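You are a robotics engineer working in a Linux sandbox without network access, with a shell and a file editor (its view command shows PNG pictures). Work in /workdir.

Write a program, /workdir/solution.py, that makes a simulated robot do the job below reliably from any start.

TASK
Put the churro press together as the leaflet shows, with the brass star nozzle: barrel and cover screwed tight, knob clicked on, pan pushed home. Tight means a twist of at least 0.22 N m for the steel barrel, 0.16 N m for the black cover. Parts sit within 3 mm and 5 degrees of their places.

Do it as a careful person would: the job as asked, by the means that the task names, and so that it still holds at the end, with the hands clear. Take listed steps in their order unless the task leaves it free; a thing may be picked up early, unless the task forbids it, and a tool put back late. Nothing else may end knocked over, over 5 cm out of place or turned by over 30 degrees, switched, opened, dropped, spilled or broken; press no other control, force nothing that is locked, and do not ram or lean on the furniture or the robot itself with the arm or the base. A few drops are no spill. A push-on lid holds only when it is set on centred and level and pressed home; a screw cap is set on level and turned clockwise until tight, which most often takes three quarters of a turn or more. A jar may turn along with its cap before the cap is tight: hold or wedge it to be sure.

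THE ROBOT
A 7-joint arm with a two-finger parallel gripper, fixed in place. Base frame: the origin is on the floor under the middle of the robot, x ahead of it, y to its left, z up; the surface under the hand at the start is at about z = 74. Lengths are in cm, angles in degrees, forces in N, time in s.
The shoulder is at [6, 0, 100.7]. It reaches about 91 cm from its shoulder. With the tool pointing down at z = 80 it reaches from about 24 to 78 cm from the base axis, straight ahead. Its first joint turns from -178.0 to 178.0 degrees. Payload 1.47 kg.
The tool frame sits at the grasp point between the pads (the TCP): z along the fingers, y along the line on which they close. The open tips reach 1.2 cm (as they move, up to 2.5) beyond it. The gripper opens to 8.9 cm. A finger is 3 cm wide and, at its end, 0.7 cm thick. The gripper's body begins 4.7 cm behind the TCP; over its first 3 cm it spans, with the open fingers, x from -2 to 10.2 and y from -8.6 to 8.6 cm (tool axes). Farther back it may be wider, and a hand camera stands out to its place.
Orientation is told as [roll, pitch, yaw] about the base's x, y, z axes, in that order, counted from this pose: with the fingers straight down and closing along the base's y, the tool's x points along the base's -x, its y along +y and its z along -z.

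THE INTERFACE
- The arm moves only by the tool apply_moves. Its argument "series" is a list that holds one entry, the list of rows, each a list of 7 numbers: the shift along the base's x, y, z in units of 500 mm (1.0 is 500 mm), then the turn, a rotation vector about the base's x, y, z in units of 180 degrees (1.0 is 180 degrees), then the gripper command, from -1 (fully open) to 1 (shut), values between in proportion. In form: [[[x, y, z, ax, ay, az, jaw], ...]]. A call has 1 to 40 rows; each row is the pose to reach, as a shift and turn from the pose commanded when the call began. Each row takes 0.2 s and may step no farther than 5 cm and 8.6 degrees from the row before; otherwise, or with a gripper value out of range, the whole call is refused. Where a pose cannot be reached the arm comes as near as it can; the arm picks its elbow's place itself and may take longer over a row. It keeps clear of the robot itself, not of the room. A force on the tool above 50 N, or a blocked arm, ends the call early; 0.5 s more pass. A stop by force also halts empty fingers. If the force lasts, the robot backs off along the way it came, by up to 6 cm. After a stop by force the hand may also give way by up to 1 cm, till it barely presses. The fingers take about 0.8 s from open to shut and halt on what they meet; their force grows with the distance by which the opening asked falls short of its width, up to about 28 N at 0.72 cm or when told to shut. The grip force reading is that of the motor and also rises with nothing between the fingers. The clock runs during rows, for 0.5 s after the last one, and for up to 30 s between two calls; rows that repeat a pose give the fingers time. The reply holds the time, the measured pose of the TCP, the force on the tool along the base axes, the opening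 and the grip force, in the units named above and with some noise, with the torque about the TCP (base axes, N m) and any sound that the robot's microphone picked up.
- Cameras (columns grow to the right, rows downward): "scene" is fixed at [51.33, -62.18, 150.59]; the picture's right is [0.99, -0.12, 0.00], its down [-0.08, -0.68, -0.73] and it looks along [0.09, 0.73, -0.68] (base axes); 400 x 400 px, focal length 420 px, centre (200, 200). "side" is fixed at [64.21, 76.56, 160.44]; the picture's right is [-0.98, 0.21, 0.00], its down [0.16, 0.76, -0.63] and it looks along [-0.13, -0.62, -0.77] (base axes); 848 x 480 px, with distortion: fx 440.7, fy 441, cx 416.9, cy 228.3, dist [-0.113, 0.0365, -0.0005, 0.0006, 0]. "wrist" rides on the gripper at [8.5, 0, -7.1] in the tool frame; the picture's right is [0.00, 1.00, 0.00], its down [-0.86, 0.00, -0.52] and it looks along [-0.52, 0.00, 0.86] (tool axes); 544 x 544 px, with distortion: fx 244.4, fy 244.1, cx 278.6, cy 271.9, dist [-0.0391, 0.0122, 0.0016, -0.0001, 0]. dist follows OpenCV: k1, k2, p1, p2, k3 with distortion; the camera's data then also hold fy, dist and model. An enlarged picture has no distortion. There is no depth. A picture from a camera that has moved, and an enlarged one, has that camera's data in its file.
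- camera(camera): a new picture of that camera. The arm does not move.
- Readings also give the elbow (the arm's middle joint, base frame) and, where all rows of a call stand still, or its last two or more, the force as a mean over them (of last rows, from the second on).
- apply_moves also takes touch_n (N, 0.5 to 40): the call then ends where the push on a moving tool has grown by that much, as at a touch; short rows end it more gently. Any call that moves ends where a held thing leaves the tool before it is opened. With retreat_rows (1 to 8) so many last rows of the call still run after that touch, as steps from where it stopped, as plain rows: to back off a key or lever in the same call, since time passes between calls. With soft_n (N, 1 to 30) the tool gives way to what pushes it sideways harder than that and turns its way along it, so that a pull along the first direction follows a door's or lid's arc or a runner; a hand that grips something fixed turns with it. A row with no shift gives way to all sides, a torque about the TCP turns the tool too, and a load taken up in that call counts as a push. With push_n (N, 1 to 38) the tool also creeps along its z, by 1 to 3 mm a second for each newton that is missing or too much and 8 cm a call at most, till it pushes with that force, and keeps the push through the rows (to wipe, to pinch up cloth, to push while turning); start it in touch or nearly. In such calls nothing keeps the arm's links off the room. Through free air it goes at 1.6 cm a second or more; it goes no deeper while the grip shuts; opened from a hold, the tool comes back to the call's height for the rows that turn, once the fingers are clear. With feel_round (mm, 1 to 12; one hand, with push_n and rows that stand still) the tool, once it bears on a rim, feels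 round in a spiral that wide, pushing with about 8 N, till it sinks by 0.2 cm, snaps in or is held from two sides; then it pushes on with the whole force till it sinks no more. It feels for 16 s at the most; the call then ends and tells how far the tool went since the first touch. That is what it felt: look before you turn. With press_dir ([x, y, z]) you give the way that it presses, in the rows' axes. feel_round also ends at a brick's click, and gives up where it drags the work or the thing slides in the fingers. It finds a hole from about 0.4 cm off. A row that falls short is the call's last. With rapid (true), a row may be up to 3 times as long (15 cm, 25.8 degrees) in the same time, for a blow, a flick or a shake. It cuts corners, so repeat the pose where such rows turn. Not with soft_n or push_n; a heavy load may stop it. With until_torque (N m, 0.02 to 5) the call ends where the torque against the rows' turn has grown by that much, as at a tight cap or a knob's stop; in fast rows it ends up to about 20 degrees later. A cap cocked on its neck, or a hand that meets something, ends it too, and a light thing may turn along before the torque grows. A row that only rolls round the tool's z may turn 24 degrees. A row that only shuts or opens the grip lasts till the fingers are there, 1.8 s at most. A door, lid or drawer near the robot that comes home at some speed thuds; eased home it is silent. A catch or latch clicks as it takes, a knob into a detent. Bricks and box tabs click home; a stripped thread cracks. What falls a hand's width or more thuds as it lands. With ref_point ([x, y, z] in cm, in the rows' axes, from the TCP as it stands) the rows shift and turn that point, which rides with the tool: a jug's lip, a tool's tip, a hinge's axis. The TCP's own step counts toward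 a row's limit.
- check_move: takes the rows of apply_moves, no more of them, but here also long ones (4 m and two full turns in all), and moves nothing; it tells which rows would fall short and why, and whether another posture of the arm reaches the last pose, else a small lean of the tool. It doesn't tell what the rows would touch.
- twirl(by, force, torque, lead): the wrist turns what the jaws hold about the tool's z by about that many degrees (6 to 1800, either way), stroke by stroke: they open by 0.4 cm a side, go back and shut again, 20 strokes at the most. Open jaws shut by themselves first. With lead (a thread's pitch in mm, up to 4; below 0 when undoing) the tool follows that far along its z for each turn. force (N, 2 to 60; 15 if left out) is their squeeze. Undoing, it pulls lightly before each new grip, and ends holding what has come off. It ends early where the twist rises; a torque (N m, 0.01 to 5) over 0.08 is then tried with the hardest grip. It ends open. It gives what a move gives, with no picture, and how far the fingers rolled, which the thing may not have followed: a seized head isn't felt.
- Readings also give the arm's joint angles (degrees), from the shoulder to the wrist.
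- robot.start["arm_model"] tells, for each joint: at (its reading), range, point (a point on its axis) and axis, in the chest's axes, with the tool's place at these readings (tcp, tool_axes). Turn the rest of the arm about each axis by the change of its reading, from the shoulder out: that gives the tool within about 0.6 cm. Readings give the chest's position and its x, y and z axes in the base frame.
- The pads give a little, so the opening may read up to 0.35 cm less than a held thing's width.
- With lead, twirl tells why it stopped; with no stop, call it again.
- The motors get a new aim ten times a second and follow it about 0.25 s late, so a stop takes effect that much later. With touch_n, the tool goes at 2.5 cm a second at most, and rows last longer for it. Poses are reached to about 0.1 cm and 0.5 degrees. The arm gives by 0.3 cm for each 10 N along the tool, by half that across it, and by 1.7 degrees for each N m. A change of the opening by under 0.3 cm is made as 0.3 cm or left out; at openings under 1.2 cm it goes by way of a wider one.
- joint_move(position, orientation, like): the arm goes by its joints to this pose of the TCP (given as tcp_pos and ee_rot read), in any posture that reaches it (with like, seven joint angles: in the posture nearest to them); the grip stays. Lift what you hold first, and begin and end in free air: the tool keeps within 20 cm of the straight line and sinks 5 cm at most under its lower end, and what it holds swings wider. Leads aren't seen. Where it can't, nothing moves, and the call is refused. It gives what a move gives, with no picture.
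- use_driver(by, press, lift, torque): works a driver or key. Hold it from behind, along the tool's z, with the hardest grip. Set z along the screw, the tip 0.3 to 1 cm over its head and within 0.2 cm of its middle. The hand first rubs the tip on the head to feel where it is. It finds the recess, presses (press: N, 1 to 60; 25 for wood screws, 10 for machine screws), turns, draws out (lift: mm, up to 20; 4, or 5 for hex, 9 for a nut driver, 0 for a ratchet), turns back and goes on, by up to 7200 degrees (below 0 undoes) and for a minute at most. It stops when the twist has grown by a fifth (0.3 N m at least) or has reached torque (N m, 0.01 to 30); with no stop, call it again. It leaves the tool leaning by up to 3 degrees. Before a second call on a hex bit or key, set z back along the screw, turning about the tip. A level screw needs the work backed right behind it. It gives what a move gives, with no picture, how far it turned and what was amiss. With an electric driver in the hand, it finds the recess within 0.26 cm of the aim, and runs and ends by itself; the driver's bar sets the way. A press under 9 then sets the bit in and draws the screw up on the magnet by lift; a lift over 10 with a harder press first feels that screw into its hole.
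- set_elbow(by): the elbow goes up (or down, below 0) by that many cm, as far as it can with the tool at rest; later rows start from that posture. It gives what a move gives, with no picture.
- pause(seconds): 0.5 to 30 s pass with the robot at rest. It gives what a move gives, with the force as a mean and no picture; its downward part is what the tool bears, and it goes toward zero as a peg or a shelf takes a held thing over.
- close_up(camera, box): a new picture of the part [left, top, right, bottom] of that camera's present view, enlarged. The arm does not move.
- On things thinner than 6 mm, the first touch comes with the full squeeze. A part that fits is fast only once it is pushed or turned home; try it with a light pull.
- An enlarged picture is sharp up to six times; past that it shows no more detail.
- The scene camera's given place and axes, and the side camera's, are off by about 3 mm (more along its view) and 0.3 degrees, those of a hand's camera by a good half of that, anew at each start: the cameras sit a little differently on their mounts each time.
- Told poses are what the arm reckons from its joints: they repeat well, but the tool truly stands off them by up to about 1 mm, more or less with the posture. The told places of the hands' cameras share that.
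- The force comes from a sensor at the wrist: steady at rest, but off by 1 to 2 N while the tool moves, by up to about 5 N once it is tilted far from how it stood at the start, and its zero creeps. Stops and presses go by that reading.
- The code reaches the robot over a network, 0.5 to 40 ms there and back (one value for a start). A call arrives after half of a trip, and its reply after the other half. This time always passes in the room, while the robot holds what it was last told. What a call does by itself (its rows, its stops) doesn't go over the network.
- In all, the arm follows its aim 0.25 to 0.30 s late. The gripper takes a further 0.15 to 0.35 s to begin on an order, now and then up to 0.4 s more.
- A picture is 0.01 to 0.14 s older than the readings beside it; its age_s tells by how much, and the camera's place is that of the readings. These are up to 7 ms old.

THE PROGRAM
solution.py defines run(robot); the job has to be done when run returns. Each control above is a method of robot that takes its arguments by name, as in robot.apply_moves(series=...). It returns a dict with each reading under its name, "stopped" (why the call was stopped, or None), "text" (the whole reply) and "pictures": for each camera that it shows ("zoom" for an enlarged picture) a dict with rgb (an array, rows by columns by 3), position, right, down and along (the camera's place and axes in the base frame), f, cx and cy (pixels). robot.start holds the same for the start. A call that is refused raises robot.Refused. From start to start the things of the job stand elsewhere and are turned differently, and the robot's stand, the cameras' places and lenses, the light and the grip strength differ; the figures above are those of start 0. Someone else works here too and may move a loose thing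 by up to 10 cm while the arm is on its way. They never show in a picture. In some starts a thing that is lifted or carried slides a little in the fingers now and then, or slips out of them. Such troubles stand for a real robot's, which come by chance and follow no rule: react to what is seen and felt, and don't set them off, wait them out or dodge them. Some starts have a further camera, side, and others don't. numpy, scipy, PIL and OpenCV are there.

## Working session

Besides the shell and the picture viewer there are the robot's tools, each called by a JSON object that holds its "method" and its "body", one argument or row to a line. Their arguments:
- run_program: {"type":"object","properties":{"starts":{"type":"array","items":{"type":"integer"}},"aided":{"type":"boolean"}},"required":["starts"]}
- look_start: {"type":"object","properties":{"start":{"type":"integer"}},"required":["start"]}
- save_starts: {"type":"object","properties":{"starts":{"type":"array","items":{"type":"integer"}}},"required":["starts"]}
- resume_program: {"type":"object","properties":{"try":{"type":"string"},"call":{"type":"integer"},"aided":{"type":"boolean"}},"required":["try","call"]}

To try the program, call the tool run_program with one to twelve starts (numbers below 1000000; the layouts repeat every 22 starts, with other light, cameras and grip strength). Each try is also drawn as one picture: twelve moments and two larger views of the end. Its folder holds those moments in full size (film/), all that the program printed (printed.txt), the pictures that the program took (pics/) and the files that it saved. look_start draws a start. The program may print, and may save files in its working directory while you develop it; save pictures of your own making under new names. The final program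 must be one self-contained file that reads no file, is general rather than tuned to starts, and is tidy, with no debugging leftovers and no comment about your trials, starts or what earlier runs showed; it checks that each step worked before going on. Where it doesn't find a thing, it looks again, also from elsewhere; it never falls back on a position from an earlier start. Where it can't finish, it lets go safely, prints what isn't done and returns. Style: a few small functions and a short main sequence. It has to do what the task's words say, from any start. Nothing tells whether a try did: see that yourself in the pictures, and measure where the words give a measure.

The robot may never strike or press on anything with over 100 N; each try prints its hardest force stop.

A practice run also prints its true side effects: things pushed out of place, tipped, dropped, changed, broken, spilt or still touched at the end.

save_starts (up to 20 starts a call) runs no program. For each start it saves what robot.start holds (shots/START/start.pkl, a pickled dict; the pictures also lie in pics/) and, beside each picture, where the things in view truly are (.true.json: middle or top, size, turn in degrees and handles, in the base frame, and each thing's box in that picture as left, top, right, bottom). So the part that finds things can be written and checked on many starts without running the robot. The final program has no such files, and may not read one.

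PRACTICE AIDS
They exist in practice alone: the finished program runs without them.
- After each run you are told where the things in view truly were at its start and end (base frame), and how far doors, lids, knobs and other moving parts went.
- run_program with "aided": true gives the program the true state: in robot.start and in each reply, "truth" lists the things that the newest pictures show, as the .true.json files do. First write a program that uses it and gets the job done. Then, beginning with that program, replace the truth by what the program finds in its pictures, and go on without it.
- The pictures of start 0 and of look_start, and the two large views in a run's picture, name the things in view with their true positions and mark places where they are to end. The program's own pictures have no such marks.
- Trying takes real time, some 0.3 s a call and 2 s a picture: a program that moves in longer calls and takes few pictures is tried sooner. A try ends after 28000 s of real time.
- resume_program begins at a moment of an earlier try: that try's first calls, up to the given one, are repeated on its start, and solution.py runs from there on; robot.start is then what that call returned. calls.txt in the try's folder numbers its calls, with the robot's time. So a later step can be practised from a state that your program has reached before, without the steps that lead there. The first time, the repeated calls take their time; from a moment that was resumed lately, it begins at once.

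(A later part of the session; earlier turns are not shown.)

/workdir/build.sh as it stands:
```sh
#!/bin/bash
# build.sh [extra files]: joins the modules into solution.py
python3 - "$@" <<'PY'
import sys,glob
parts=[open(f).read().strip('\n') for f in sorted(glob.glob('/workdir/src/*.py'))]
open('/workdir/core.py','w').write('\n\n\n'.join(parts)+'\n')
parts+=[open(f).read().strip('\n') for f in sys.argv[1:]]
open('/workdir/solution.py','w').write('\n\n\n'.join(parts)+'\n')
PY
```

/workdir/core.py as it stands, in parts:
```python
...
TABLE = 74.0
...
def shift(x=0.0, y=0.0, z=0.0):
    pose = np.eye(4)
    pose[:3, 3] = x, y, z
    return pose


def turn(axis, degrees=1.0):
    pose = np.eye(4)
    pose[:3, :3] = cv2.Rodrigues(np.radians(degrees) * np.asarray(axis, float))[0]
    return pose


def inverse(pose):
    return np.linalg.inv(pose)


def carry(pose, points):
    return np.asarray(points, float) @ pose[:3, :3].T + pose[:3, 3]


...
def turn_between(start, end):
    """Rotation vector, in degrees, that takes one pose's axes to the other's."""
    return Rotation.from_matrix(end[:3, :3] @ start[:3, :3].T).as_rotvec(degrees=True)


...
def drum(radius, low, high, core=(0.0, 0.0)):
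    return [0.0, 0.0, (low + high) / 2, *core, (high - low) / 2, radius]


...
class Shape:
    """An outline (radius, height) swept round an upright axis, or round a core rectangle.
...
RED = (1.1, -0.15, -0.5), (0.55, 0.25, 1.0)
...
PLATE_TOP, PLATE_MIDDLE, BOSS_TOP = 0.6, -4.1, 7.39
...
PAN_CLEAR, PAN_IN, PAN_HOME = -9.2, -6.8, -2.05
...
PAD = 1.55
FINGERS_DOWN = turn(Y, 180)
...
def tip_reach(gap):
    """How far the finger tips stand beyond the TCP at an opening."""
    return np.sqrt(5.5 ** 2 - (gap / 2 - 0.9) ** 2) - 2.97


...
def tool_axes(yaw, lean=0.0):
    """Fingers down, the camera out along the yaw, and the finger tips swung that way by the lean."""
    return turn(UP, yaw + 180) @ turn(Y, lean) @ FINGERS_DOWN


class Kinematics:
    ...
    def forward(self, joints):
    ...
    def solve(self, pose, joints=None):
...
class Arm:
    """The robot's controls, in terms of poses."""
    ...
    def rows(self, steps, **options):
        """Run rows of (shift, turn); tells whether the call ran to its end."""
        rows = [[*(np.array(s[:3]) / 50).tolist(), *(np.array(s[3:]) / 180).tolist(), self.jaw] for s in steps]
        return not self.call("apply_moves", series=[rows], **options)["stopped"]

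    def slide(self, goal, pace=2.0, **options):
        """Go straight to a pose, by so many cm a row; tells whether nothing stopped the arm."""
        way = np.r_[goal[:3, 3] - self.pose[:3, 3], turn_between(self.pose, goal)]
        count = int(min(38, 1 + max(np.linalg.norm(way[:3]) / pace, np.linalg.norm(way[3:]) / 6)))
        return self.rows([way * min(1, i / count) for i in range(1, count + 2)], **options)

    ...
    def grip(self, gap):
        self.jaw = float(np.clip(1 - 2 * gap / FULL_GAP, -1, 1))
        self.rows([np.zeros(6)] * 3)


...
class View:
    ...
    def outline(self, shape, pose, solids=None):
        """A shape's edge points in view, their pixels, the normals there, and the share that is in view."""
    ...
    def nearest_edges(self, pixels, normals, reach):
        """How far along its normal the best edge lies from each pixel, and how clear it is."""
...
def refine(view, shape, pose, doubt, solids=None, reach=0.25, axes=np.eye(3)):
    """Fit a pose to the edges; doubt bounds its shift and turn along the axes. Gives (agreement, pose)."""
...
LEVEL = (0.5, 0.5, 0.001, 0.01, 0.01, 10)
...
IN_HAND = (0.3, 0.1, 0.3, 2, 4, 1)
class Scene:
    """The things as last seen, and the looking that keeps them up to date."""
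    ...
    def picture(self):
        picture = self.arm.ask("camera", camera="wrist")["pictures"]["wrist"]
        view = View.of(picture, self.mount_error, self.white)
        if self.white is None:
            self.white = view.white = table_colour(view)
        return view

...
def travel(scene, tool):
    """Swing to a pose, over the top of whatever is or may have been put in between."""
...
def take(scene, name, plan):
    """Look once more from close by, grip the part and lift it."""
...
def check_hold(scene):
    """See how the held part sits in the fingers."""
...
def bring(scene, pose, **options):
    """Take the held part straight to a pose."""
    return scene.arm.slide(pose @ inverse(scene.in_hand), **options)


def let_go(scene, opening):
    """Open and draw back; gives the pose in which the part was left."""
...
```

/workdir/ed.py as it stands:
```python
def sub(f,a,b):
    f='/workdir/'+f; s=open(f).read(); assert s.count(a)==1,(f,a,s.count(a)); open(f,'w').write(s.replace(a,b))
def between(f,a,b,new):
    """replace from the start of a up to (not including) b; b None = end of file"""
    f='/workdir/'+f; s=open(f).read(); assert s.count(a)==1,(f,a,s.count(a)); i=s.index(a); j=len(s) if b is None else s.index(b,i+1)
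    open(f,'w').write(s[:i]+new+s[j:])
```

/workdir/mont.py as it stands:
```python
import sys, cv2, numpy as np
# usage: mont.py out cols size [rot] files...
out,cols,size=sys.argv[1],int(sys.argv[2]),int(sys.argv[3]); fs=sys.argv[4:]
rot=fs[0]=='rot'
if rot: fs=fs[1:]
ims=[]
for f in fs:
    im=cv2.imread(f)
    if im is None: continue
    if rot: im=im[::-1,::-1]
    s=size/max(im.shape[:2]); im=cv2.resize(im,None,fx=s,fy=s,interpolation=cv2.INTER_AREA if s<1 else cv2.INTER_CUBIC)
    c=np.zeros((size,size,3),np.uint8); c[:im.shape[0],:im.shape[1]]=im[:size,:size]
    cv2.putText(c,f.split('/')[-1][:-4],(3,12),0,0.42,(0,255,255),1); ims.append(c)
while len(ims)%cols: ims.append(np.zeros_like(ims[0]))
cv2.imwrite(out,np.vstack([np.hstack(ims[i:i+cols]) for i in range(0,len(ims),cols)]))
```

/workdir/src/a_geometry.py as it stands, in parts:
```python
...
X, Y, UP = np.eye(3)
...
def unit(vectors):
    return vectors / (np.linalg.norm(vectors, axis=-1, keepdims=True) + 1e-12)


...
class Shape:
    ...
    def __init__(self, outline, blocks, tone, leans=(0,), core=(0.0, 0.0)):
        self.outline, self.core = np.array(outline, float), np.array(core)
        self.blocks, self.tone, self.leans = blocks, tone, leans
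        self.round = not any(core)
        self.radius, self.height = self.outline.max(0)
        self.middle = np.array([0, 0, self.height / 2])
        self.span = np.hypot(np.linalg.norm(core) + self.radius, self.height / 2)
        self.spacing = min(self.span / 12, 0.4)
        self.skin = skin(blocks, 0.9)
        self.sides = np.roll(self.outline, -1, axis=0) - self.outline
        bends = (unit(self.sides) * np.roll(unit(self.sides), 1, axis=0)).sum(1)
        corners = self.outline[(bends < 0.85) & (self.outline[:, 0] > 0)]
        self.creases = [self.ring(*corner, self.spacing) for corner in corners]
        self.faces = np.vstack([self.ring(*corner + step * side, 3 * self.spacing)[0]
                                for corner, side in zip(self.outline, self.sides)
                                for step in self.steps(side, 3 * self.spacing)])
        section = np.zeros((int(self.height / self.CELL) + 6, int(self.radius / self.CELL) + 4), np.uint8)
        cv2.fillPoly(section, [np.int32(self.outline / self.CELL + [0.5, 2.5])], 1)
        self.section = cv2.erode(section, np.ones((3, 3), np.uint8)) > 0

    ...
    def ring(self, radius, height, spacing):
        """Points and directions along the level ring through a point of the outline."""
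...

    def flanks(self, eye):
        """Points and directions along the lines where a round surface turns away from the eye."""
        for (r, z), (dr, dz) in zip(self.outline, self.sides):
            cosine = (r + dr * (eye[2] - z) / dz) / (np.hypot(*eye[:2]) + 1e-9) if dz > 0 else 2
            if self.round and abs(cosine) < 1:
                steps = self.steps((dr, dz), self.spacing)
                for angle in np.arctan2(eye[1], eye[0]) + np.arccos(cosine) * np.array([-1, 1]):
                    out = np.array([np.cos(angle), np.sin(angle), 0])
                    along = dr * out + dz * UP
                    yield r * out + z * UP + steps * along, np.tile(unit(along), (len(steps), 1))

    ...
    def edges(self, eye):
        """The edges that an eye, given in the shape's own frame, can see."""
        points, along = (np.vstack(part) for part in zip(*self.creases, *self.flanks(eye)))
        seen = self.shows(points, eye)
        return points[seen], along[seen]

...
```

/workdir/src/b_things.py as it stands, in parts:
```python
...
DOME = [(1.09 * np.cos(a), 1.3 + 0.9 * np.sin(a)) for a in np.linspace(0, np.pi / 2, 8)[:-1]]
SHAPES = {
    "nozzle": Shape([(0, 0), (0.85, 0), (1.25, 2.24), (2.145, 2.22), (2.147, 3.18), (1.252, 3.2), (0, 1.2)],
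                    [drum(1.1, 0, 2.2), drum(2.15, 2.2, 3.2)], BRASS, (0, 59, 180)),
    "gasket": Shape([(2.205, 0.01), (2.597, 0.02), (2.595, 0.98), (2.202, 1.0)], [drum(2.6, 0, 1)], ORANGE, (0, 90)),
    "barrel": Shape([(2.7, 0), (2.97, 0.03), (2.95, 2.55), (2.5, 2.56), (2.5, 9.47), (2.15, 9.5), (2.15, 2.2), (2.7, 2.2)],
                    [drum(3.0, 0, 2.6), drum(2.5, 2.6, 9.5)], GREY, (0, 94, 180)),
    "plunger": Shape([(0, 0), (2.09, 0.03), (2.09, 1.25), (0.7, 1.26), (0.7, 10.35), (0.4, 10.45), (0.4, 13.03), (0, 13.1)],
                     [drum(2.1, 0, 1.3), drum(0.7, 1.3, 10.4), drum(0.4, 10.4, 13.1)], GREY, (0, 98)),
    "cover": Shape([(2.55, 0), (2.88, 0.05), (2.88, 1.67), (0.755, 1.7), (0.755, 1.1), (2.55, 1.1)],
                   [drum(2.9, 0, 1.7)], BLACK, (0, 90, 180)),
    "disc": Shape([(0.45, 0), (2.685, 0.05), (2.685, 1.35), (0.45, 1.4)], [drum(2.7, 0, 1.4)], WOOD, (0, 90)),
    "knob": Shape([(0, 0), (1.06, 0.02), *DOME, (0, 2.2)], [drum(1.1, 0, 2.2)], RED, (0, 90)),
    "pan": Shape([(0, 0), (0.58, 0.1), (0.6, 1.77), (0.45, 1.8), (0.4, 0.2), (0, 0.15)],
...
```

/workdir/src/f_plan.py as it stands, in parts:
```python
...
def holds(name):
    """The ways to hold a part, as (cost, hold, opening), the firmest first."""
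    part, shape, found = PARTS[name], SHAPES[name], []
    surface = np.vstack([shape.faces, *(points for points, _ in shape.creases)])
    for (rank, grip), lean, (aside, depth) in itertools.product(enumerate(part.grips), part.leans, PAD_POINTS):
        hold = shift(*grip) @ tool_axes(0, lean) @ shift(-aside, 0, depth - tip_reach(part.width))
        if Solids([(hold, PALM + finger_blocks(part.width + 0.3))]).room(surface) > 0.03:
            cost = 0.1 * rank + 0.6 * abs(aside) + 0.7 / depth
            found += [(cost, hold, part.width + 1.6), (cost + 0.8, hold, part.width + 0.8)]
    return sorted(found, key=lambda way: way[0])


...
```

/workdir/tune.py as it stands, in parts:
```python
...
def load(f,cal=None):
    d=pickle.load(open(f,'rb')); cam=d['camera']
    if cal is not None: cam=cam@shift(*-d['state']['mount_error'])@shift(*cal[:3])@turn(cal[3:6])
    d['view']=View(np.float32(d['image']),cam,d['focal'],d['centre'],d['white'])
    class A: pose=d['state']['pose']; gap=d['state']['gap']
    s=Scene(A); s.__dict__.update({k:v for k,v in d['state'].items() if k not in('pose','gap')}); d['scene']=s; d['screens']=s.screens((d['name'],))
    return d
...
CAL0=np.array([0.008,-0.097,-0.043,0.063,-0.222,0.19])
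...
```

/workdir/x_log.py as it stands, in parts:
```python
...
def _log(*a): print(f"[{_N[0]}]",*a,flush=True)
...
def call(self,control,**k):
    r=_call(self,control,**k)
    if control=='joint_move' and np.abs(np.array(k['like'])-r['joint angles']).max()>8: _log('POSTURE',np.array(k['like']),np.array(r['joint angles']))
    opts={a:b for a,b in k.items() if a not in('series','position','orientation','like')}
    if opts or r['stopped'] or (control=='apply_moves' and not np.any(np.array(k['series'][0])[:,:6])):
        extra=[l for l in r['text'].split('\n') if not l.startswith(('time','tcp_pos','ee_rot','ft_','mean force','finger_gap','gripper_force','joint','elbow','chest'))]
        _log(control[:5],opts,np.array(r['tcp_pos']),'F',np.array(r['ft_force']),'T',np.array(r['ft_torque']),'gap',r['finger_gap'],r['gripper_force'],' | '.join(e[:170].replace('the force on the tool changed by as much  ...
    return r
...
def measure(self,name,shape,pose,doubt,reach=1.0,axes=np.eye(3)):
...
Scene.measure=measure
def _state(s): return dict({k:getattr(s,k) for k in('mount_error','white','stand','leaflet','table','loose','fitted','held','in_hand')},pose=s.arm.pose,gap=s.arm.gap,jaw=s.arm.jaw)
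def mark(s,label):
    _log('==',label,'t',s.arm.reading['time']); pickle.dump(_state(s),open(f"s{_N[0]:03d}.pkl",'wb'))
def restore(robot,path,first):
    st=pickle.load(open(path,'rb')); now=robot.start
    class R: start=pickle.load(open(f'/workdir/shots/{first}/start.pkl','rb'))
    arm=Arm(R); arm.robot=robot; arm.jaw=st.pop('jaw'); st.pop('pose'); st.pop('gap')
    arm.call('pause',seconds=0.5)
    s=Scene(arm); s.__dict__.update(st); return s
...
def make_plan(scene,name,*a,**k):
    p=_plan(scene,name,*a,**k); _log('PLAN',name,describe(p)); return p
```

View /workdir/v/a.png

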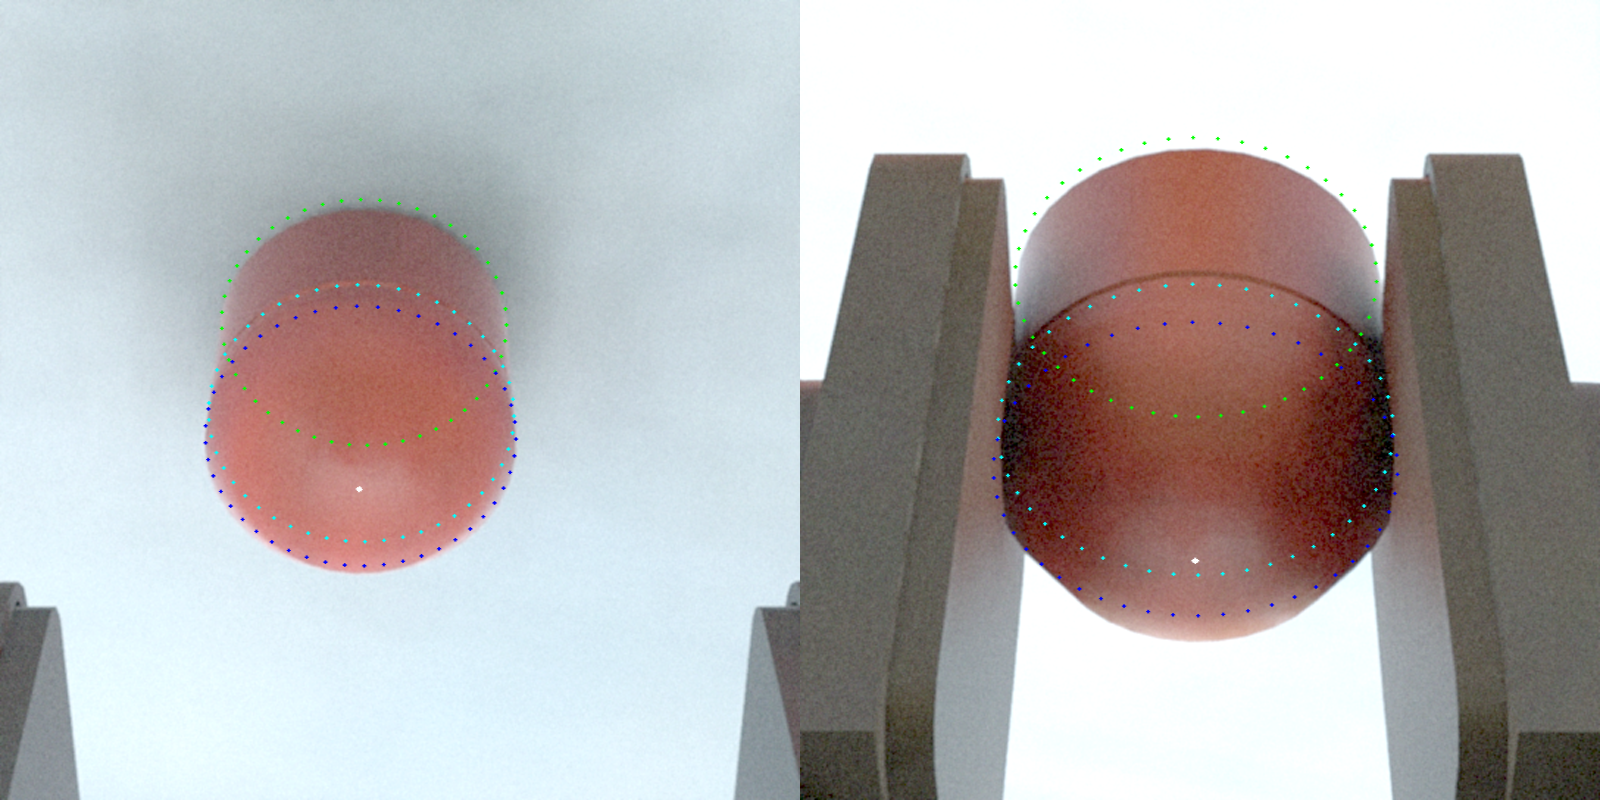

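```bash
cd /workdir && cat > tn3.py <<'E'
from tune import *
ds=[load('runs/025_start0/m011.pkl',CAL0),load('runs/025_start0/m020.pkl',CAL0)]
def mk(r,zc,z1,r2,z2):
    return Shape([(0,0),(r,0.02),(r,zc),(r-0.003,zc+0.001),(r-0.003,z1),(r2,z2),(0,2.2)],[drum(1.1,0,2.2)],RED,(0,90))
res=[]
for r in (1.1,):
  for zc in (1.2,1.25,1.3):
    for z1 in (1.5,1.6,1.7,1.8):
      for r2,z2 in ((.6,2.2),(.65,2.2),(.7,2.2),(.75,2.2),(.8,2.1),(.8,2.2),(.7,2.1)):
        sh=mk(r,zc,z1,r2,z2); o=[]
        for d,doubt in zip(ds,(LEVEL,IN_HAND)):
            pose=d['guess'].copy(); ax=d['axes']
            if doubt is LEVEL: pose=shift(*d['fit'][:2,3],74)
            a,p=refine(d['view'],sh,pose,doubt,d['screens'],0.15,ax)
            o.append((a,ax.T@(carry(p,sh.middle)-carry(pose,sh.middle)),ax.T@turn_between(pose,p),p[:3,3]))
        res.append((o[0][0]+o[1][0],r,zc,z1,r2,z2,o[0][0],o[1][0],o[1][1],o[1][2],o[0][3]))
for x in sorted(res,key=lambda x:-x[0])[:14]: print(*[np.round(v,2) for v in x])
E
python3 tn3.py
```

```text
1.67 1.1 1.2 1.6 0.65 2.2 0.84 0.84 [-0.05  0.05 -0.03] [-0.59 -3.12 -0.  ] [48.1  18.97 74.  ]
1.67 1.1 1.3 1.6 0.65 2.2 0.82 0.85 [-0.01  0.05 -0.06] [-0.42 -4.39 -0.  ] [48.1  18.97 74.  ]
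1.67 1.1 1.2 1.6 0.8 2.1 0.83 0.84 [-0.1   0.05  0.04] [-0.63 -2.79 -0.  ] [48.14 18.99 74.  ]
1.66 1.1 1.25 1.6 0.65 2.2 0.84 0.83 [-0.05  0.05 -0.03] [-0.48 -2.9  -0.  ] [48.13 18.98 74.  ]
1.66 1.1 1.25 1.6 0.7 2.2 0.83 0.83 [-0.08  0.05  0.01] [-0.37 -2.92 -0.  ] [48.13 18.98 74.  ]
1.64 1.1 1.2 1.6 0.7 2.2 0.81 0.83 [-0.08  0.05  0.01] [-0.45 -3.07 -0.  ] [48.14 18.99 74.  ]
1.64 1.1 1.25 1.5 0.8 2.1 0.82 0.82 [-0.11  0.05  0.11] [-0.62 -2.04 -0.  ] [48.13 18.98 74.  ]
1.63 1.1 1.25 1.5 0.7 2.2 0.79 0.84 [-0.06  0.05 -0.01] [-0.3  -2.83 -0.  ] [48.13 18.98 74.  ]
1.63 1.1 1.3 1.6 0.7 2.2 0.78 0.85 [-0.04  0.06 -0.01] [-0.24 -4.23 -0.  ] [48.15 18.99 74.  ]
1.61 1.1 1.2 1.5 0.8 2.1 0.78 0.83 [-0.09  0.05  0.03] [-0.65 -2.83 -0.  ] [48.15 18.98 74.  ]
1.59 1.1 1.2 1.5 0.7 2.2 0.77 0.83 [-0.07  0.06  0.01] [-0.47 -3.03 -0.  ] [48.14 18.99 74.  ]
1.59 1.1 1.3 1.6 0.8 2.1 0.79 0.8 [-0.12  0.05  0.12] [-0.21 -2.35 -0.  ] [48.15 18.99 74.  ]
1.59 1.1 1.2 1.7 0.8 2.1 0.79 0.8 [-0.14  0.05  0.15] [-0.24 -0.53 -0.  ] [48.15 18.99 74.  ]
1.59 1.1 1.2 1.6 0.8 2.2 0.78 0.81 [-0.09  0.05  0.03] [-0.25 -2.77 -0.  ] [48.15 18.99 74.  ]
```

```bash
cd /workdir && cat > tn3.py <<'E'
from tune import *
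from scipy.optimize import minimize
ds=[load('runs/025_start0/m011.pkl',CAL0),load('runs/025_start0/m020.pkl',CAL0)]
def mk(r,zc,z1,r2,z2,z0):
    return Shape([(0,0),(r,z0),(r,zc),(r-0.003,zc+0.001),(r-0.003,z1),(r2,z2),(0,2.2)],[drum(1.1,0,2.2)],RED,(0,90))
def ev(q,show=False):
    sh=mk(*q); tot=0
    for d in ds:
        pose=d['guess'].copy()
        if d is ds[0]: pose=shift(48.14,18.98,74)
        a,p=refine(d['view'],sh,pose,LEVEL,d['screens'],0.15)
        P,u,n,_=d['view'].outline(sh,p,d['screens']); o,c=d['view'].nearest_edges(u,n,8)
        tot+=np.sum(c*np.log1p(o**2))/c.sum()
        if show:
            print(a,p[:3,3]-pose[:3,3])
            for z in np.unique(P[:,2].round(2)):
                k=P[:,2].round(2)==z
                if k.sum()>4: print('   z',z,k.sum(),np.round(o[k][::2],1),c[k].mean().round(2))
            if d is ds[1]:
                a,p=refine(d['view'],sh,pose,IN_HAND,d['screens'],0.15,d['axes']); ax=d['axes']
                print(a,ax.T@(carry(p,sh.middle)-carry(pose,sh.middle)),ax.T@turn_between(pose,p))
    return tot
q0=np.array([1.1,1.25,1.6,.68,2.2,0.03])
r=minimize(ev,q0,method='Nelder-Mead',options=dict(maxfev=250,initial_simplex=np.vstack([q0,q0+np.diag([.02,.06,.08,.06,-.05,.04])])))
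print(r.x.round(3),r.fun); ev(r.x,True)
E
python3 tn3.py
```

```text
[1.093 1.161 1.656 0.686 2.198 0.081] 1.7188129410226423
0.85579425 [-0.008  0.004  0.   ]
   z 0.08 27 [-0.6 -0.7  0.1  0.4 -0.   0.2 -0.3  1.9  1.9  1.7 -0.2 -0.7 -1.9 -2.4] 0.97
   z 1.16 58 [-0.3  0.5  0.  -0.  -0.5 -0.6 -1.1  0.4 -1.5  0.4 -1.  -0.9  0.1  0.   0.4  0.2  0.4 -0.3 -0.9 -0.7 -1.3 -1.2 -0.6 -1.3 -0.6 -1.1 -0.4 -0.6  0.5] 0.96
   z 1.66 56 [ 2.8 -5.7 -0.5 -2.9 -4.3  1.5 -5.  -1.3 -0.8 -0.4 -0.1 -0.4  2.3  0.8 -0.2 -0.5  0.1  1.   2.2 -0.5 -0.3 -0.6 -0.7 -1.2 -6.4 -4.2 -1.1  3.3] 0.9
   z 2.2 36 [-1.2  2.7  1.  -3.7  1.1 -1.3 -1.7 -5.5 -2.2 -0.3 -0.1 -1.6 -4.4  1.4 -0.7 -3.8 -1.2  0.4] 0.77
0.83713794 [-0.027 -0.061 -0.   ]
   z 0.08 27 [ 0.4  0.4  0.4  0.2 -0.  -0.2 -0.  -1.1 -1.3 -0.7 -0.2  0.1  0.2  0.3] 1.0
   z 1.16 56 [ 0.6  0.6  0.3  0.  -0.5 -5.9 -0.5 -0.7 -0.7  2.6 -0.1  0.3  0.6  0.2  0.2  0.2 -0.1 -0.4 -0.9 -6.3 -0.9 -1.1 -1.   2.1 -0.5 -0.1  0.2 -0.2] 0.99
   z 1.66 42 [-0.8  3.   1.5  2.  -1.1 -7.1  1.   3.6  0.6  0.6  1.1 -0.5  0.7  0.2  2.8  0.3 -0.2  0.1  0.4  2.1 -0.7] 0.87
   z 2.2 36 [-1.7  2.9 -1.9 -1.8  1.5 -7.8  0.4  4.2  5.8  6.5  5.8  3.8  0.5  3.   3.4 -1.3  0.1  4.1] 0.9
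0.8299318 [-0.057  0.052  0.021] [-0.29   0.059 -0.   ]
```

```bash
cd /workdir && python3 - <<'E'
from ed import *
between('src/a_geometry.py','        bends = ','        self.faces =','''        ways = zip(self.outline, unit(np.roll(self.sides, 1, axis=0)), unit(self.sides))
        self.corners = [(*self.ring(*corner, self.spacing), before, after) for corner, before, after in ways if corner[0] > 0]
''')
sub('src/a_geometry.py','''    def flanks(self, eye):''','''    def rims(self, eye):
        """Points and directions round the outline's corners; a blunt corner shows only against what lies behind it."""
        for points, along, before, after in self.corners:
            if before @ after > 0.56:
                out = along[:, [1, 0, 2]] * [1, -1, 0]
                first, second = (((dz * out - dr * UP) * (eye - points)).sum(1) > 0 for dr, dz in (before, after))
                points, along = points[first != second], along[first != second]
            yield points, along

    def flanks(self, eye):''')
sub('src/a_geometry.py','zip(*self.creases, *self.flanks(eye))','zip(*self.rims(eye), *self.flanks(eye))')
sub('src/f_plan.py','*(points for points, _ in shape.creases)','*(corner[0] for corner in shape.corners)')
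between('src/b_things.py','DOME = ','SHAPES','')
sub('src/b_things.py','[(0, 0), (1.06, 0.02), *DOME, (0, 2.2)], [drum(1.1, 0, 2.2)]','[(0, 0), (1.093, 0.07), (1.093, 1.66), (0.686, 2.2), (0, 2.2)], [drum(1.1, 0, 2.2)]')
sub('src/b_things.py','(2.09, 0.03), (2.09, 1.25), (0.7, 1.26), (0.7, 10.35), (0.4, 10.45), (0.4, 13.03), (0, 13.1)','(2.1, 0.04), (2.1, 1.27), (0.7, 1.28), (0.7, 10.37), (0.4, 10.45), (0.4, 13.0), (0, 13.1)')
sub('src/b_things.py','(2.88, 0.05), (2.88, 1.67), (0.755, 1.7), (0.755, 1.1)','(2.89, 0.06), (2.89, 1.67), (0.76, 1.7), (0.76, 1.1)')
sub('src/b_things.py','(2.685, 0.05), (2.685, 1.35)','(2.7, 0.07), (2.7, 1.36)')
E
./build.sh; cat > tn5.py <<'E'
from tune import *
import sys
for f,z in (('025_start0/m011',74),('025_start0/m020',None),('024_start0/m012',74),('024_start0/m020',None),('023_start0/m012',74),('023_start0/m020',None),('022_start0/m006',74),('022_start0/m014',None)):
    d=load(f'runs/{f}.pkl',CAL0); sh=SHAPES[d['name']]; pose=d['guess'].copy(); ax=d['axes']
    if z: pose=shift(*d['fit'][:2,3],z)
    a,p=refine(d['view'],sh,pose,d['doubt'],d['screens'],0.2,ax)
    print(f,d['name'],round(a,2),p[:3,3].round(2),(ax.T@(carry(p,sh.middle)-carry(pose,sh.middle))).round(2),(ax.T@turn_between(pose,p)).round(2))
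E
python3 tn5.py
```

```text
025_start0/m011 knob 0.95 [48.13 18.98 74.  ] [-0.03  0.06 -0.  ] [-0.    0.    0.01]
025_start0/m020 knob 0.85 [62.15  8.79 97.44] [-0.09  0.05  0.05] [-0.03  0.08 -0.  ]
024_start0/m012 disc 0.97 [54.98 19.76 74.  ] [-0.06  0.   -0.  ] [ 0.   -0.    0.03]
024_start0/m020 disc 0.97 [62.2   8.72 97.57] [-0.04  0.03 -0.06] [-0.07 -0.15 -0.  ]
023_start0/m012 cover 0.97 [68.24 -5.49 74.  ] [ 0.01  0.07 -0.  ] [-0.   -0.    0.05]
023_start0/m020 cover 0.97 [62.17  8.86 97.55] [-0.03  0.06 -0.02] [-0.01 -0.09 -0.  ]
022_start0/m006 plunger 0.95 [ 59.14 -27.29  74.  ] [ 0.05  0.06 -0.  ] [ 0.    0.   -0.02]
022_start0/m014 plunger 0.8 [62.12  9.01 92.08] [ 0.05  0.03 -0.14] [ 0.39 -0.66  0.02]
```

```bash
cd /workdir && tail -1 runs/025_start0/calls.txt; cat > x2.py <<'E'
def run(robot):
    sc=restore(robot,'/workdir/runs/025_start0/s025.pkl',0); arm=sc.arm
    name='knob'
    for f in (8,):
        arm.rows([np.zeros(6)]*3,push_n=f,feel_round=4,press_dir=[0,0,-1])
        print(arm.reading['text'].split('chest axes')[1])
        _log('foot',(arm.pose@sc.in_hand)[:3,3]-[0,0,TABLE])
    for f in (15,25,35):
        arm.rows([np.zeros(6)]*10,push_n=f,press_dir=[0,0,-1])
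        _log('foot',(arm.pose@sc.in_hand)[:3,3]-[0,0,TABLE])
        if 'click' in arm.reading['text']: print(arm.reading['text'],{k:v for k,v in arm.reading.items() if k not in('text','pictures')});break
    sc.fitted[name]=let_go(sc,3.8)
    mark(sc,'knob on')
    name='pan'
    p=make_plan(sc,name); take(sc,name,p)
    mark(sc,'pan held')
E
./build.sh x_log.py x2.py
```

```text
222 511.3 s apply_moves
```

{"method": "resume_program", "body": {
  "try": "runs/025_start0",
  "call": 222
}}

```text
start 0: the program ran to its end; ended at 544 s after 17 calls; force stops 0; side effects: ch pan is still touched; picture: runs/026_start0/film.png
truly, at the start (base frame, cm): brass star nozzle middle [55.3, 50.2, 75.6], turned 137.0 degrees; orange gasket middle [76.7, 12.5, 74.5], turned 154.0 degrees; white plunger middle [59.1, -27.2, 80.5], turned -50.0 degrees; wooden palm disc middle [55.0, 19.8, 74.7], turned 4.0 degrees; steel drip pan middle [55.4, -7.2, 74.9], turned -111.0 degrees; steel barrel middle [70.1, 24.2, 76.8], turned -139.0 degrees; black cover middle [68.2, -5.4, 74.8], turned -55.0 degrees; red knob middle [48.1, 19.0, 75.1], turned -101.0 degrees; plain steel nozzle middle [58.0, 28.2, 76.0], turned -90.0 degrees; nozzle block middle [58.0, 32.0, 75.3], turned -90.0 degrees
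truly, at the end (base frame, cm): white plunger middle [66.1, 10.0, 88.9], turned -4.0 degrees; wooden palm disc middle [66.0, 10.0, 93.6], turned -68.0 degrees; steel drip pan middle [55.3, -7.4, 77.9], turned -110.0 degrees; steel barrel middle [66.0, 10.0, 85.1], turned 121.0 degrees; black cover middle [66.0, 10.0, 89.6], turned -30.0 degrees; red knob middle [66.1, 10.0, 95.5], turned -99.0 degrees; leaflet middle [94.1, 1.9, 87.3], turned -83.0 degrees; plain steel nozzle middle [58.0, 28.2, 76.0], turned -90.0 degrees; nozzle block middle [58.0, 32.0, 75.3], turned -90.0 degrees
[1] pause {'seconds': 0.5} [66.04  9.95 98.5 ] F [ 0.3 -0.1  0. ] T [ 0.02  0.06 -0.01] gap 2.19 28.0 
[2] apply {'push_n': 8, 'feel_round': 4, 'press_dir': [0, 0, -1]} [66.12 10.05 97.47] F [0.1 0.2 0.9] T [-0.01  0.05 -0.01] gap 2.19 27.8 the tool went since the first touch: [0.07, 0.08, -1.04] | stopped in row 3: it sank and bears again, or is held from two sides; the commanded pose is now the measured one
: [[1.0, 0.0, 0.0], [0.0, 1.0, 0.0], [0.0, 0.0, 1.0]]
stopped in row 3: it sank and bears again, or is held from two sides; the commanded pose is now the measured one
[2] foot [66.31  9.93 20.78]
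[3] apply {'push_n': 15, 'press_dir': [0, 0, -1]} [66.15 10.09 97.33] F [-5.  -1.  13.2] T [0.09 0.16 0.  ] gap 2.19 28.2 heard: snap
[3] foot [66.35  9.98 20.64]
[4] apply {'push_n': 25, 'press_dir': [0, 0, -1]} [66.3  10.09 96.82] F [-5.7 -0.5 22.4] T [0.13 0.28 0.  ] gap 2.19 28.1 
[4] foot [66.53  9.99 20.14]
[5] apply {'push_n': 35, 'press_dir': [0, 0, -1]} [66.29 10.08 96.82] F [-9.7 -1.4 34.1] T [0.1  0.48 0.01] gap 2.19 27.7 
[5] foot [66.53  9.99 20.14]
[6] apply {} [66.28 10.08 96.83] F [ 0.6 -0.1 -0.2] T [0.01 0.11 0.  ] gap 3.81 0.1 
[7] == knob on t 527.4
[7] PLAN pan cost 3.2 final True from [55.31 -7.53 74.  ] tilt 0 pick[lean 0 cam -20] put[lean 0 cam -180] goal [59.26  9.91 74.6 ] tcp [ 3.2  -0.    2.38] open 7.0
[8] apply {} [66.15 10.16 98.04] F [-0.1  0.3  0. ] T [-0.04  0.   -0.01] gap 6.99 0.1 
[12]   measure pan  0.60 at [55.41 -7.34 74.  ] d [0.09 0.19 0.  ] turn [-0.   -0.   -0.11]
[14] apply {'touch_n': 5} [58.42 -8.4  76.84] F [ 0.5  0.5 -0.2] T [-0.07  0.1   0.  ] gap 6.99 0.0 
[15] apply {'touch_n': 5} [58.45 -8.53 76.44] F [ 0.3 -0.1  0.2] T [0.02 0.06 0.  ] gap 6.99 0.1 
[16] apply {} [58.48 -8.53 76.48] F [-0.6  1.   3.1] T [-0.22  0.06 -0.04] gap 5.4 27.3 
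[17] == pan held t 544.3
```

```bash
cd /workdir && tail -1 runs/026_start0/calls.txt; cat > x2.py <<'E'
def run(robot):
    sc=restore(robot,'/workdir/runs/026_start0/s017.pkl',0); arm=sc.arm
    name='pan'
    goal=sc.stand@shift(PAN_CLEAR,0,PLATE_TOP)@turn(UP,180)
    travel(sc,shift(z=3)@goal@inverse(sc.in_hand))
    check_hold(sc)
    sc.picture()
    bring(sc,shift(z=0.25)@goal,touch_n=4)
    mark(sc,'pan low')
    goal=sc.stand@shift(PAN_IN,0,PLATE_TOP)@turn(UP,180)
    bring(sc,shift(z=0.25)@goal,pace=0.3,touch_n=4)
    bring(sc,shift(z=-0.3)@goal,pace=0.15,touch_n=3)
    _log('foot',(inverse(sc.stand)@arm.pose@sc.in_hand)[:3,3])
    p=let_go(sc,6.4)
    sc.measure('pan',SHAPES['pan'],goal,LEVEL)
    sc.picture()
    mark(sc,'pan down')
E
./build.sh x_log.py x2.py
```

```text
239 544.3 s apply_moves
```

{"method": "resume_program", "body": {
  "try": "runs/026_start0",
  "call": 239
}}

```text
start 0: the program crashed; ended at 545 s after 1 calls; force stops 0; side effects: ch pan is still touched; picture: runs/027_start0/film.png
truly, at the start (base frame, cm): brass star nozzle middle [55.3, 50.2, 75.6], turned 137.0 degrees; orange gasket middle [76.7, 12.5, 74.5], turned 154.0 degrees; white plunger middle [59.1, -27.2, 80.5], turned -50.0 degrees; wooden palm disc middle [55.0, 19.8, 74.7], turned 4.0 degrees; steel drip pan middle [55.4, -7.2, 74.9], turned -111.0 degrees; steel barrel middle [70.1, 24.2, 76.8], turned -139.0 degrees; black cover middle [68.2, -5.4, 74.8], turned -55.0 degrees; red knob middle [48.1, 19.0, 75.1], turned -101.0 degrees; plain steel nozzle middle [58.0, 28.2, 76.0], turned -90.0 degrees; nozzle block middle [58.0, 32.0, 75.3], turned -90.0 degrees
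truly, at the end (base frame, cm): wooden palm disc middle [66.0, 10.0, 93.6], turned -68.0 degrees; steel drip pan middle [55.3, -7.4, 77.9], turned -110.0 degrees; steel barrel middle [66.0, 10.0, 85.1], turned 121.0 degrees; black cover middle [66.0, 10.0, 89.6], turned -30.0 degrees; red knob middle [66.1, 10.0, 95.5], turned -99.0 degrees; leaflet middle [94.1, 1.9, 87.3], turned -83.0 degrees; plain steel nozzle middle [58.0, 28.2, 76.0], turned -90.0 degrees; nozzle block middle [58.0, 32.0, 75.3], turned -90.0 degrees
[1] pause {'seconds': 0.5} [58.44 -8.55 79.42] F [ 0.3  0.2 -0.9] T [-0.04  0.03 -0.01] gap 5.4 27.6 
Traceback (most recent call last):
  File "solution.py", line 1175, in run
    travel(sc,shift(z=3)@goal@inverse(sc.in_hand))
    ~~~~~~^^^^^^^^^^^^^^^^^^^^^^^^^^^^^^^^^^^^^^^^
  File "solution.py", line 1008, in travel
    raise Setback("no clear way for the arm")
<run_path>.Setback: no clear way for the arm
```

```bash
cd /workdir && sed -i 's/pose=s.arm.pose,gap=s.arm.gap,jaw=s.arm.jaw)/pose=s.arm.pose,gap=s.arm.gap,jaw=s.arm.jaw,joints=s.arm.joints)/; s/st.pop(.pose.); st.pop(.gap.)/st.pop("pose"); st.pop("gap"); st.pop("joints",0)/' x_log.py && sed -i "s/if k not in('pose','gap')/if k not in('pose','gap','joints','jaw')/" tune.py && cat > off.py <<'E'
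from dev import *
np.set_printoptions(suppress=True,precision=2,linewidth=200)
def offline(path,first):
    st=pickle.load(open(path,'rb')); st=st.get('state',st)
    class R: start=pickle.load(open(f'/workdir/shots/{first}/start.pkl','rb'))
    arm=Arm(R); pose=st.pop('pose'); j=st.pop('joints',None)
    if j is None: j=arm.kinematics.solve(pose)
    def put(pose,j):
        arm.reading=dict(arm.reading,tcp_pos=pose[:3,3],ee_rot=Rotation.from_matrix((pose@FINGERS_DOWN)[:3,:3]).as_euler('xyz',degrees=True)); arm.reading['joint angles']=j
    arm.reading=dict(arm.reading,finger_gap=st.pop('gap')); st.pop('jaw',0); put(pose,j)
    def swing(j): print('swing',j,arm.kinematics.forward(j)[0][:3,3]); put(arm.kinematics.forward(j)[0],j)
    arm.swing=swing
    s=Scene(arm); s.__dict__.update(st); return s
E
cat > o1.py <<'E'
from off import *
sc=offline('runs/026_start0/s017.pkl',0); k=sc.arm.kinematics
print(k.limits)
for x in (PAN_IN,PAN_CLEAR):
  for z in (0,3,8):
    t=shift(z=z)@sc.stand@shift(x,0,PLATE_TOP)@turn(UP,180)@inverse(sc.in_hand); print(t[:3,3],k.solve(t))
E
python3 o1.py
```

```text
[[-171. -112. -171.    1. -171.  -91. -171.]
 [ 171.  114.  171.  177.  171.  174.  171.]]
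[55.97  9.9  77.08] [  11.2    24.88   -0.    119.47   -0.01   35.65 -168.96]
[55.97  9.9  80.08] [  11.2    21.18   -0.    119.07   -0.01   39.75 -168.96]
[55.97  9.9  85.08] [  11.2    15.76   -0.    117.28   -0.01   46.95 -168.96]
[53.57  9.89 77.08] [  11.74   21.5    -0.    124.99   -0.01   33.51 -168.42]
[53.57  9.89 80.08] [  11.74   17.59   -0.    124.56   -0.01   37.85 -168.42]
[53.57  9.89 85.08] [  11.74   11.88   -0.    122.73   -0.01   45.39 -168.42]
```

```bash
cd /workdir && cat > x2.py <<'E'
def run(robot):
    sc=restore(robot,'/workdir/runs/026_start0/s017.pkl',0); arm=sc.arm
    name='pan'
    goal=sc.stand@shift(PAN_CLEAR,0,PLATE_TOP)@turn(UP,180)
    travel(sc,shift(-3,0,3)@goal@inverse(sc.in_hand))
    check_hold(sc)
    sc.picture()
    bring(sc,shift(z=0.25)@goal,touch_n=4)
    mark(sc,'pan low')
    goal=sc.stand@shift(PAN_IN,0,PLATE_TOP)@turn(UP,180)
    bring(sc,shift(z=0.25)@goal,pace=0.3,touch_n=4)
    bring(sc,shift(z=-0.3)@goal,pace=0.15,touch_n=3)
    _log('foot',(inverse(sc.stand)@arm.pose@sc.in_hand)[:3,3])
    p=let_go(sc,6.4)
    sc.measure('pan',SHAPES['pan'],goal,LEVEL)
    sc.picture()
    mark(sc,'pan down')
    arm.grip(2.0)
    t=sc.stand@shift(PAN_IN-5.25-1,0,PLATE_TOP+1.2)@tool_axes(180,-15)@shift(PAD,0,-tip_reach(2))
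    arm.slide(shift(z=3)@t); arm.slide(t,touch_n=4)
    for f in (4,12,25):
        arm.slide(shift(7,0,0)@t,pace=0.2,touch_n=f)
    arm.slide(shift(-2,0,0)@arm.pose)
    arm.slide(shift(-2,0,5)@arm.pose)
    sc.picture()
    mark(sc,'pan home')
E
./build.sh x_log.py x2.py
```

```text
(no output)
```

{"method": "resume_program", "body": {
  "try": "runs/026_start0",
  "call": 239
}}

```text
start 0: the program ran to its end; ended at 581 s after 23 calls; force stops 0; side effects: none; picture: runs/028_start0/film.png
truly, at the start (base frame, cm): brass star nozzle middle [55.3, 50.2, 75.6], turned 137.0 degrees; orange gasket middle [76.7, 12.5, 74.5], turned 154.0 degrees; white plunger middle [59.1, -27.2, 80.5], turned -50.0 degrees; wooden palm disc middle [55.0, 19.8, 74.7], turned 4.0 degrees; steel drip pan middle [55.4, -7.2, 74.9], turned -111.0 degrees; steel barrel middle [70.1, 24.2, 76.8], turned -139.0 degrees; black cover middle [68.2, -5.4, 74.8], turned -55.0 degrees; red knob middle [48.1, 19.0, 75.1], turned -101.0 degrees; plain steel nozzle middle [58.0, 28.2, 76.0], turned -90.0 degrees; nozzle block middle [58.0, 32.0, 75.3], turned -90.0 degrees
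truly, at the end (base frame, cm): wooden palm disc middle [66.0, 10.0, 93.6], turned -68.0 degrees; steel drip pan middle [64.0, 9.9, 75.5], turned 90.0 degrees; steel barrel middle [66.0, 10.0, 85.1], turned 121.0 degrees; black cover middle [66.0, 10.0, 89.6], turned -30.0 degrees; red knob middle [66.1, 10.0, 95.5], turned -99.0 degrees; plain steel nozzle middle [58.0, 28.2, 76.0], turned -90.0 degrees; nozzle block middle [58.0, 32.0, 75.3], turned -90.0 degrees; leaflet middle [94.1, 1.9, 87.3], turned -83.0 degrees
[1] pause {'seconds': 0.5} [58.44 -8.55 79.42] F [ 0.2  0.6 -0.8] T [-0.09  0.02 -0.01] gap 5.4 27.6 
[4] POSTURE [  12.5    -0.79   -0.    122.47   -0.     58.32 -167.66] [   2.4   -0.8   10.2  122.4   -0.1   58.4 -167.5]
[6]   measure pan held 0.66 at [53.93  9.89 77.65] d [-0.01 -0.01 -0.05] turn [-0.09 -0.78 -0.29]
[8] apply {'touch_n': 4} [53.53  9.86 77.3 ] F [ 0.2  0.1 -0.4] T [-0.02  0.06  0.  ] gap 5.4 27.5 
[8] == pan low t 555.9
[9] apply {'touch_n': 4} [56.    9.99 77.4 ] F [ 0.5  0.1 -0.9] T [-0.01  0.1  -0.01] gap 5.4 27.5 
[10] apply {'touch_n': 3} [56.01  9.97 77.22] F [0.2 0.5 1.4] T [-0.04 -0.07  0.  ] gap 5.4 27.5 stopped in row 5: TOUCH
[10] foot [-6.77  0.04  0.75]
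[11] apply {} [56.02  9.97 77.22] F [0.3 0.1 0. ] T [-0.02  0.05 -0.01] gap 6.4 0.0 
[13]   measure pan  0.71 at [59.3   9.93 74.6 ] d [0.04 0.02 0.  ] turn [ 0.   -0.   -0.06]
[14] == pan down t 562.8
[15] apply {} [56.09  9.98 80.65] F [ 0.7  0.1 -0.3] T [-0.02  0.12 -0.01] gap 1.97 0.1 
[17] apply {'touch_n': 4} [50.87  9.94 77.81] F [ 0.5  0.2 -0.5] T [-0.04  0.07 -0.01] gap 1.97 0.1 
[18] apply {'touch_n': 4} [56.75  9.91 77.84] F [ 0.   0.  -0.9] T [0.02 0.1  0.  ] gap 1.97 0.1 stopped in row 32: TOUCH
[19] apply {'touch_n': 12} [56.77  9.93 77.83] F [-0.9 -0.2 -0.4] T [ 0.03  0.07 -0.01] gap 1.97 0.0 stopped in row 5: TOUCH
[20] apply {'touch_n': 25} [56.79  9.92 77.8 ] F [-1.5  0.8 -0.4] T [-0.06  0.12 -0.02] gap 1.97 0.0 stopped in row 7: TOUCH
[23] == pan home t 581.3
```

View /workdir/runs/028_start0/film.png

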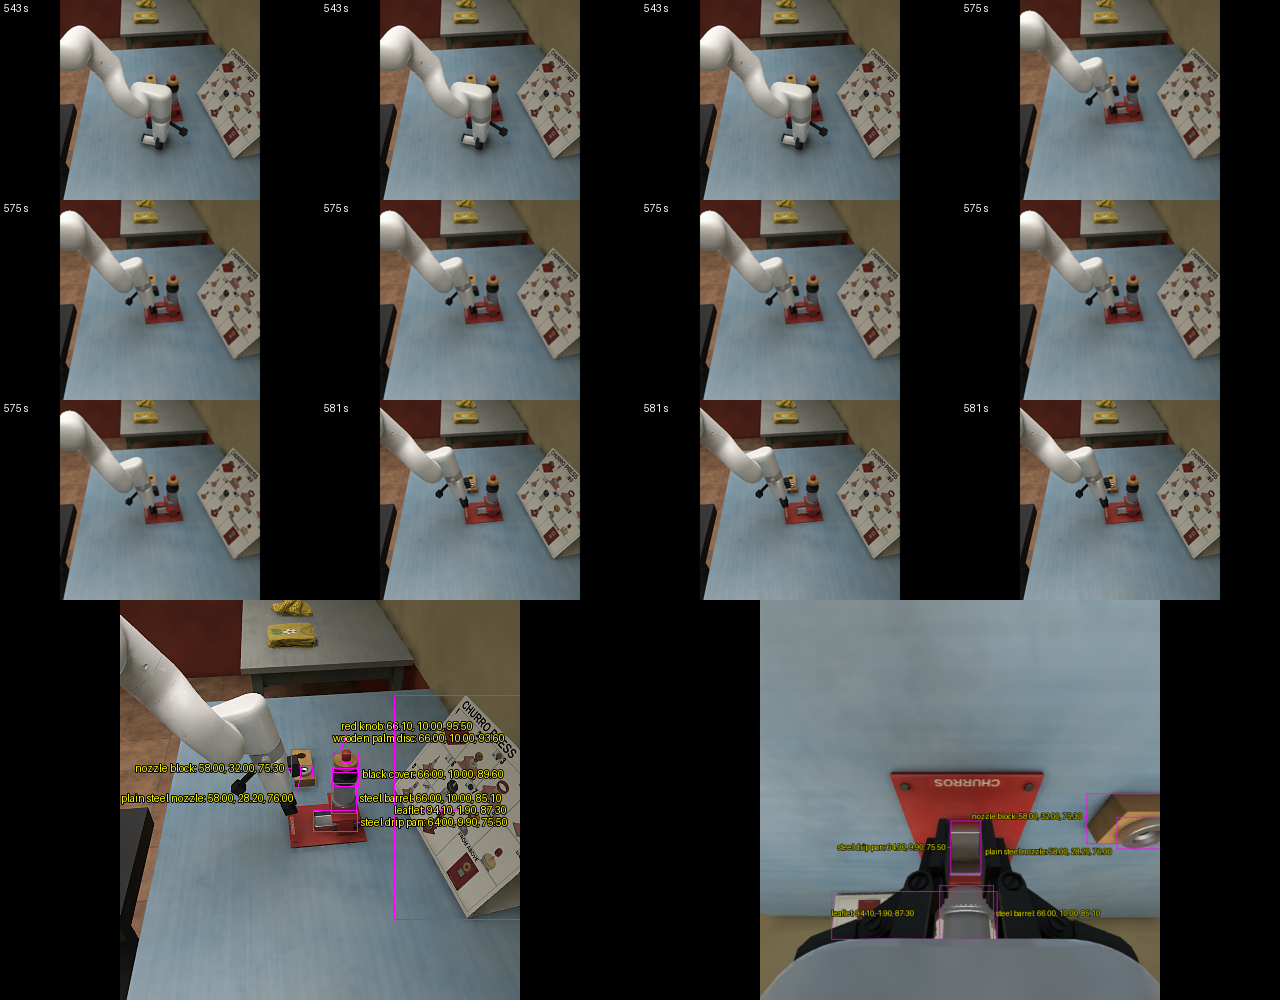

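```bash
cd /workdir && ls runs/028_start0 runs/028_start0/pics | tail -32; python3 mont.py v/a.png 3 520 runs/026_start0/m012_pan.jpg runs/028_start0/m006_pan.jpg runs/028_start0/m013_pan.jpg
```

```text
runs/028_start0:
calls.txt
film
film.png
m006.pkl
m006_pan.jpg
m013.pkl
m013_pan.jpg
pics
printed.txt
s008.pkl
s014.pkl
s023.pkl
solution.py

runs/028_start0/pics:
300_zoom.json
300_zoom.png
301_wrist.json
301_wrist.png
307_zoom.json
307_zoom.png
308_wrist.json
308_wrist.png
318_wrist.json
318_wrist.png
```

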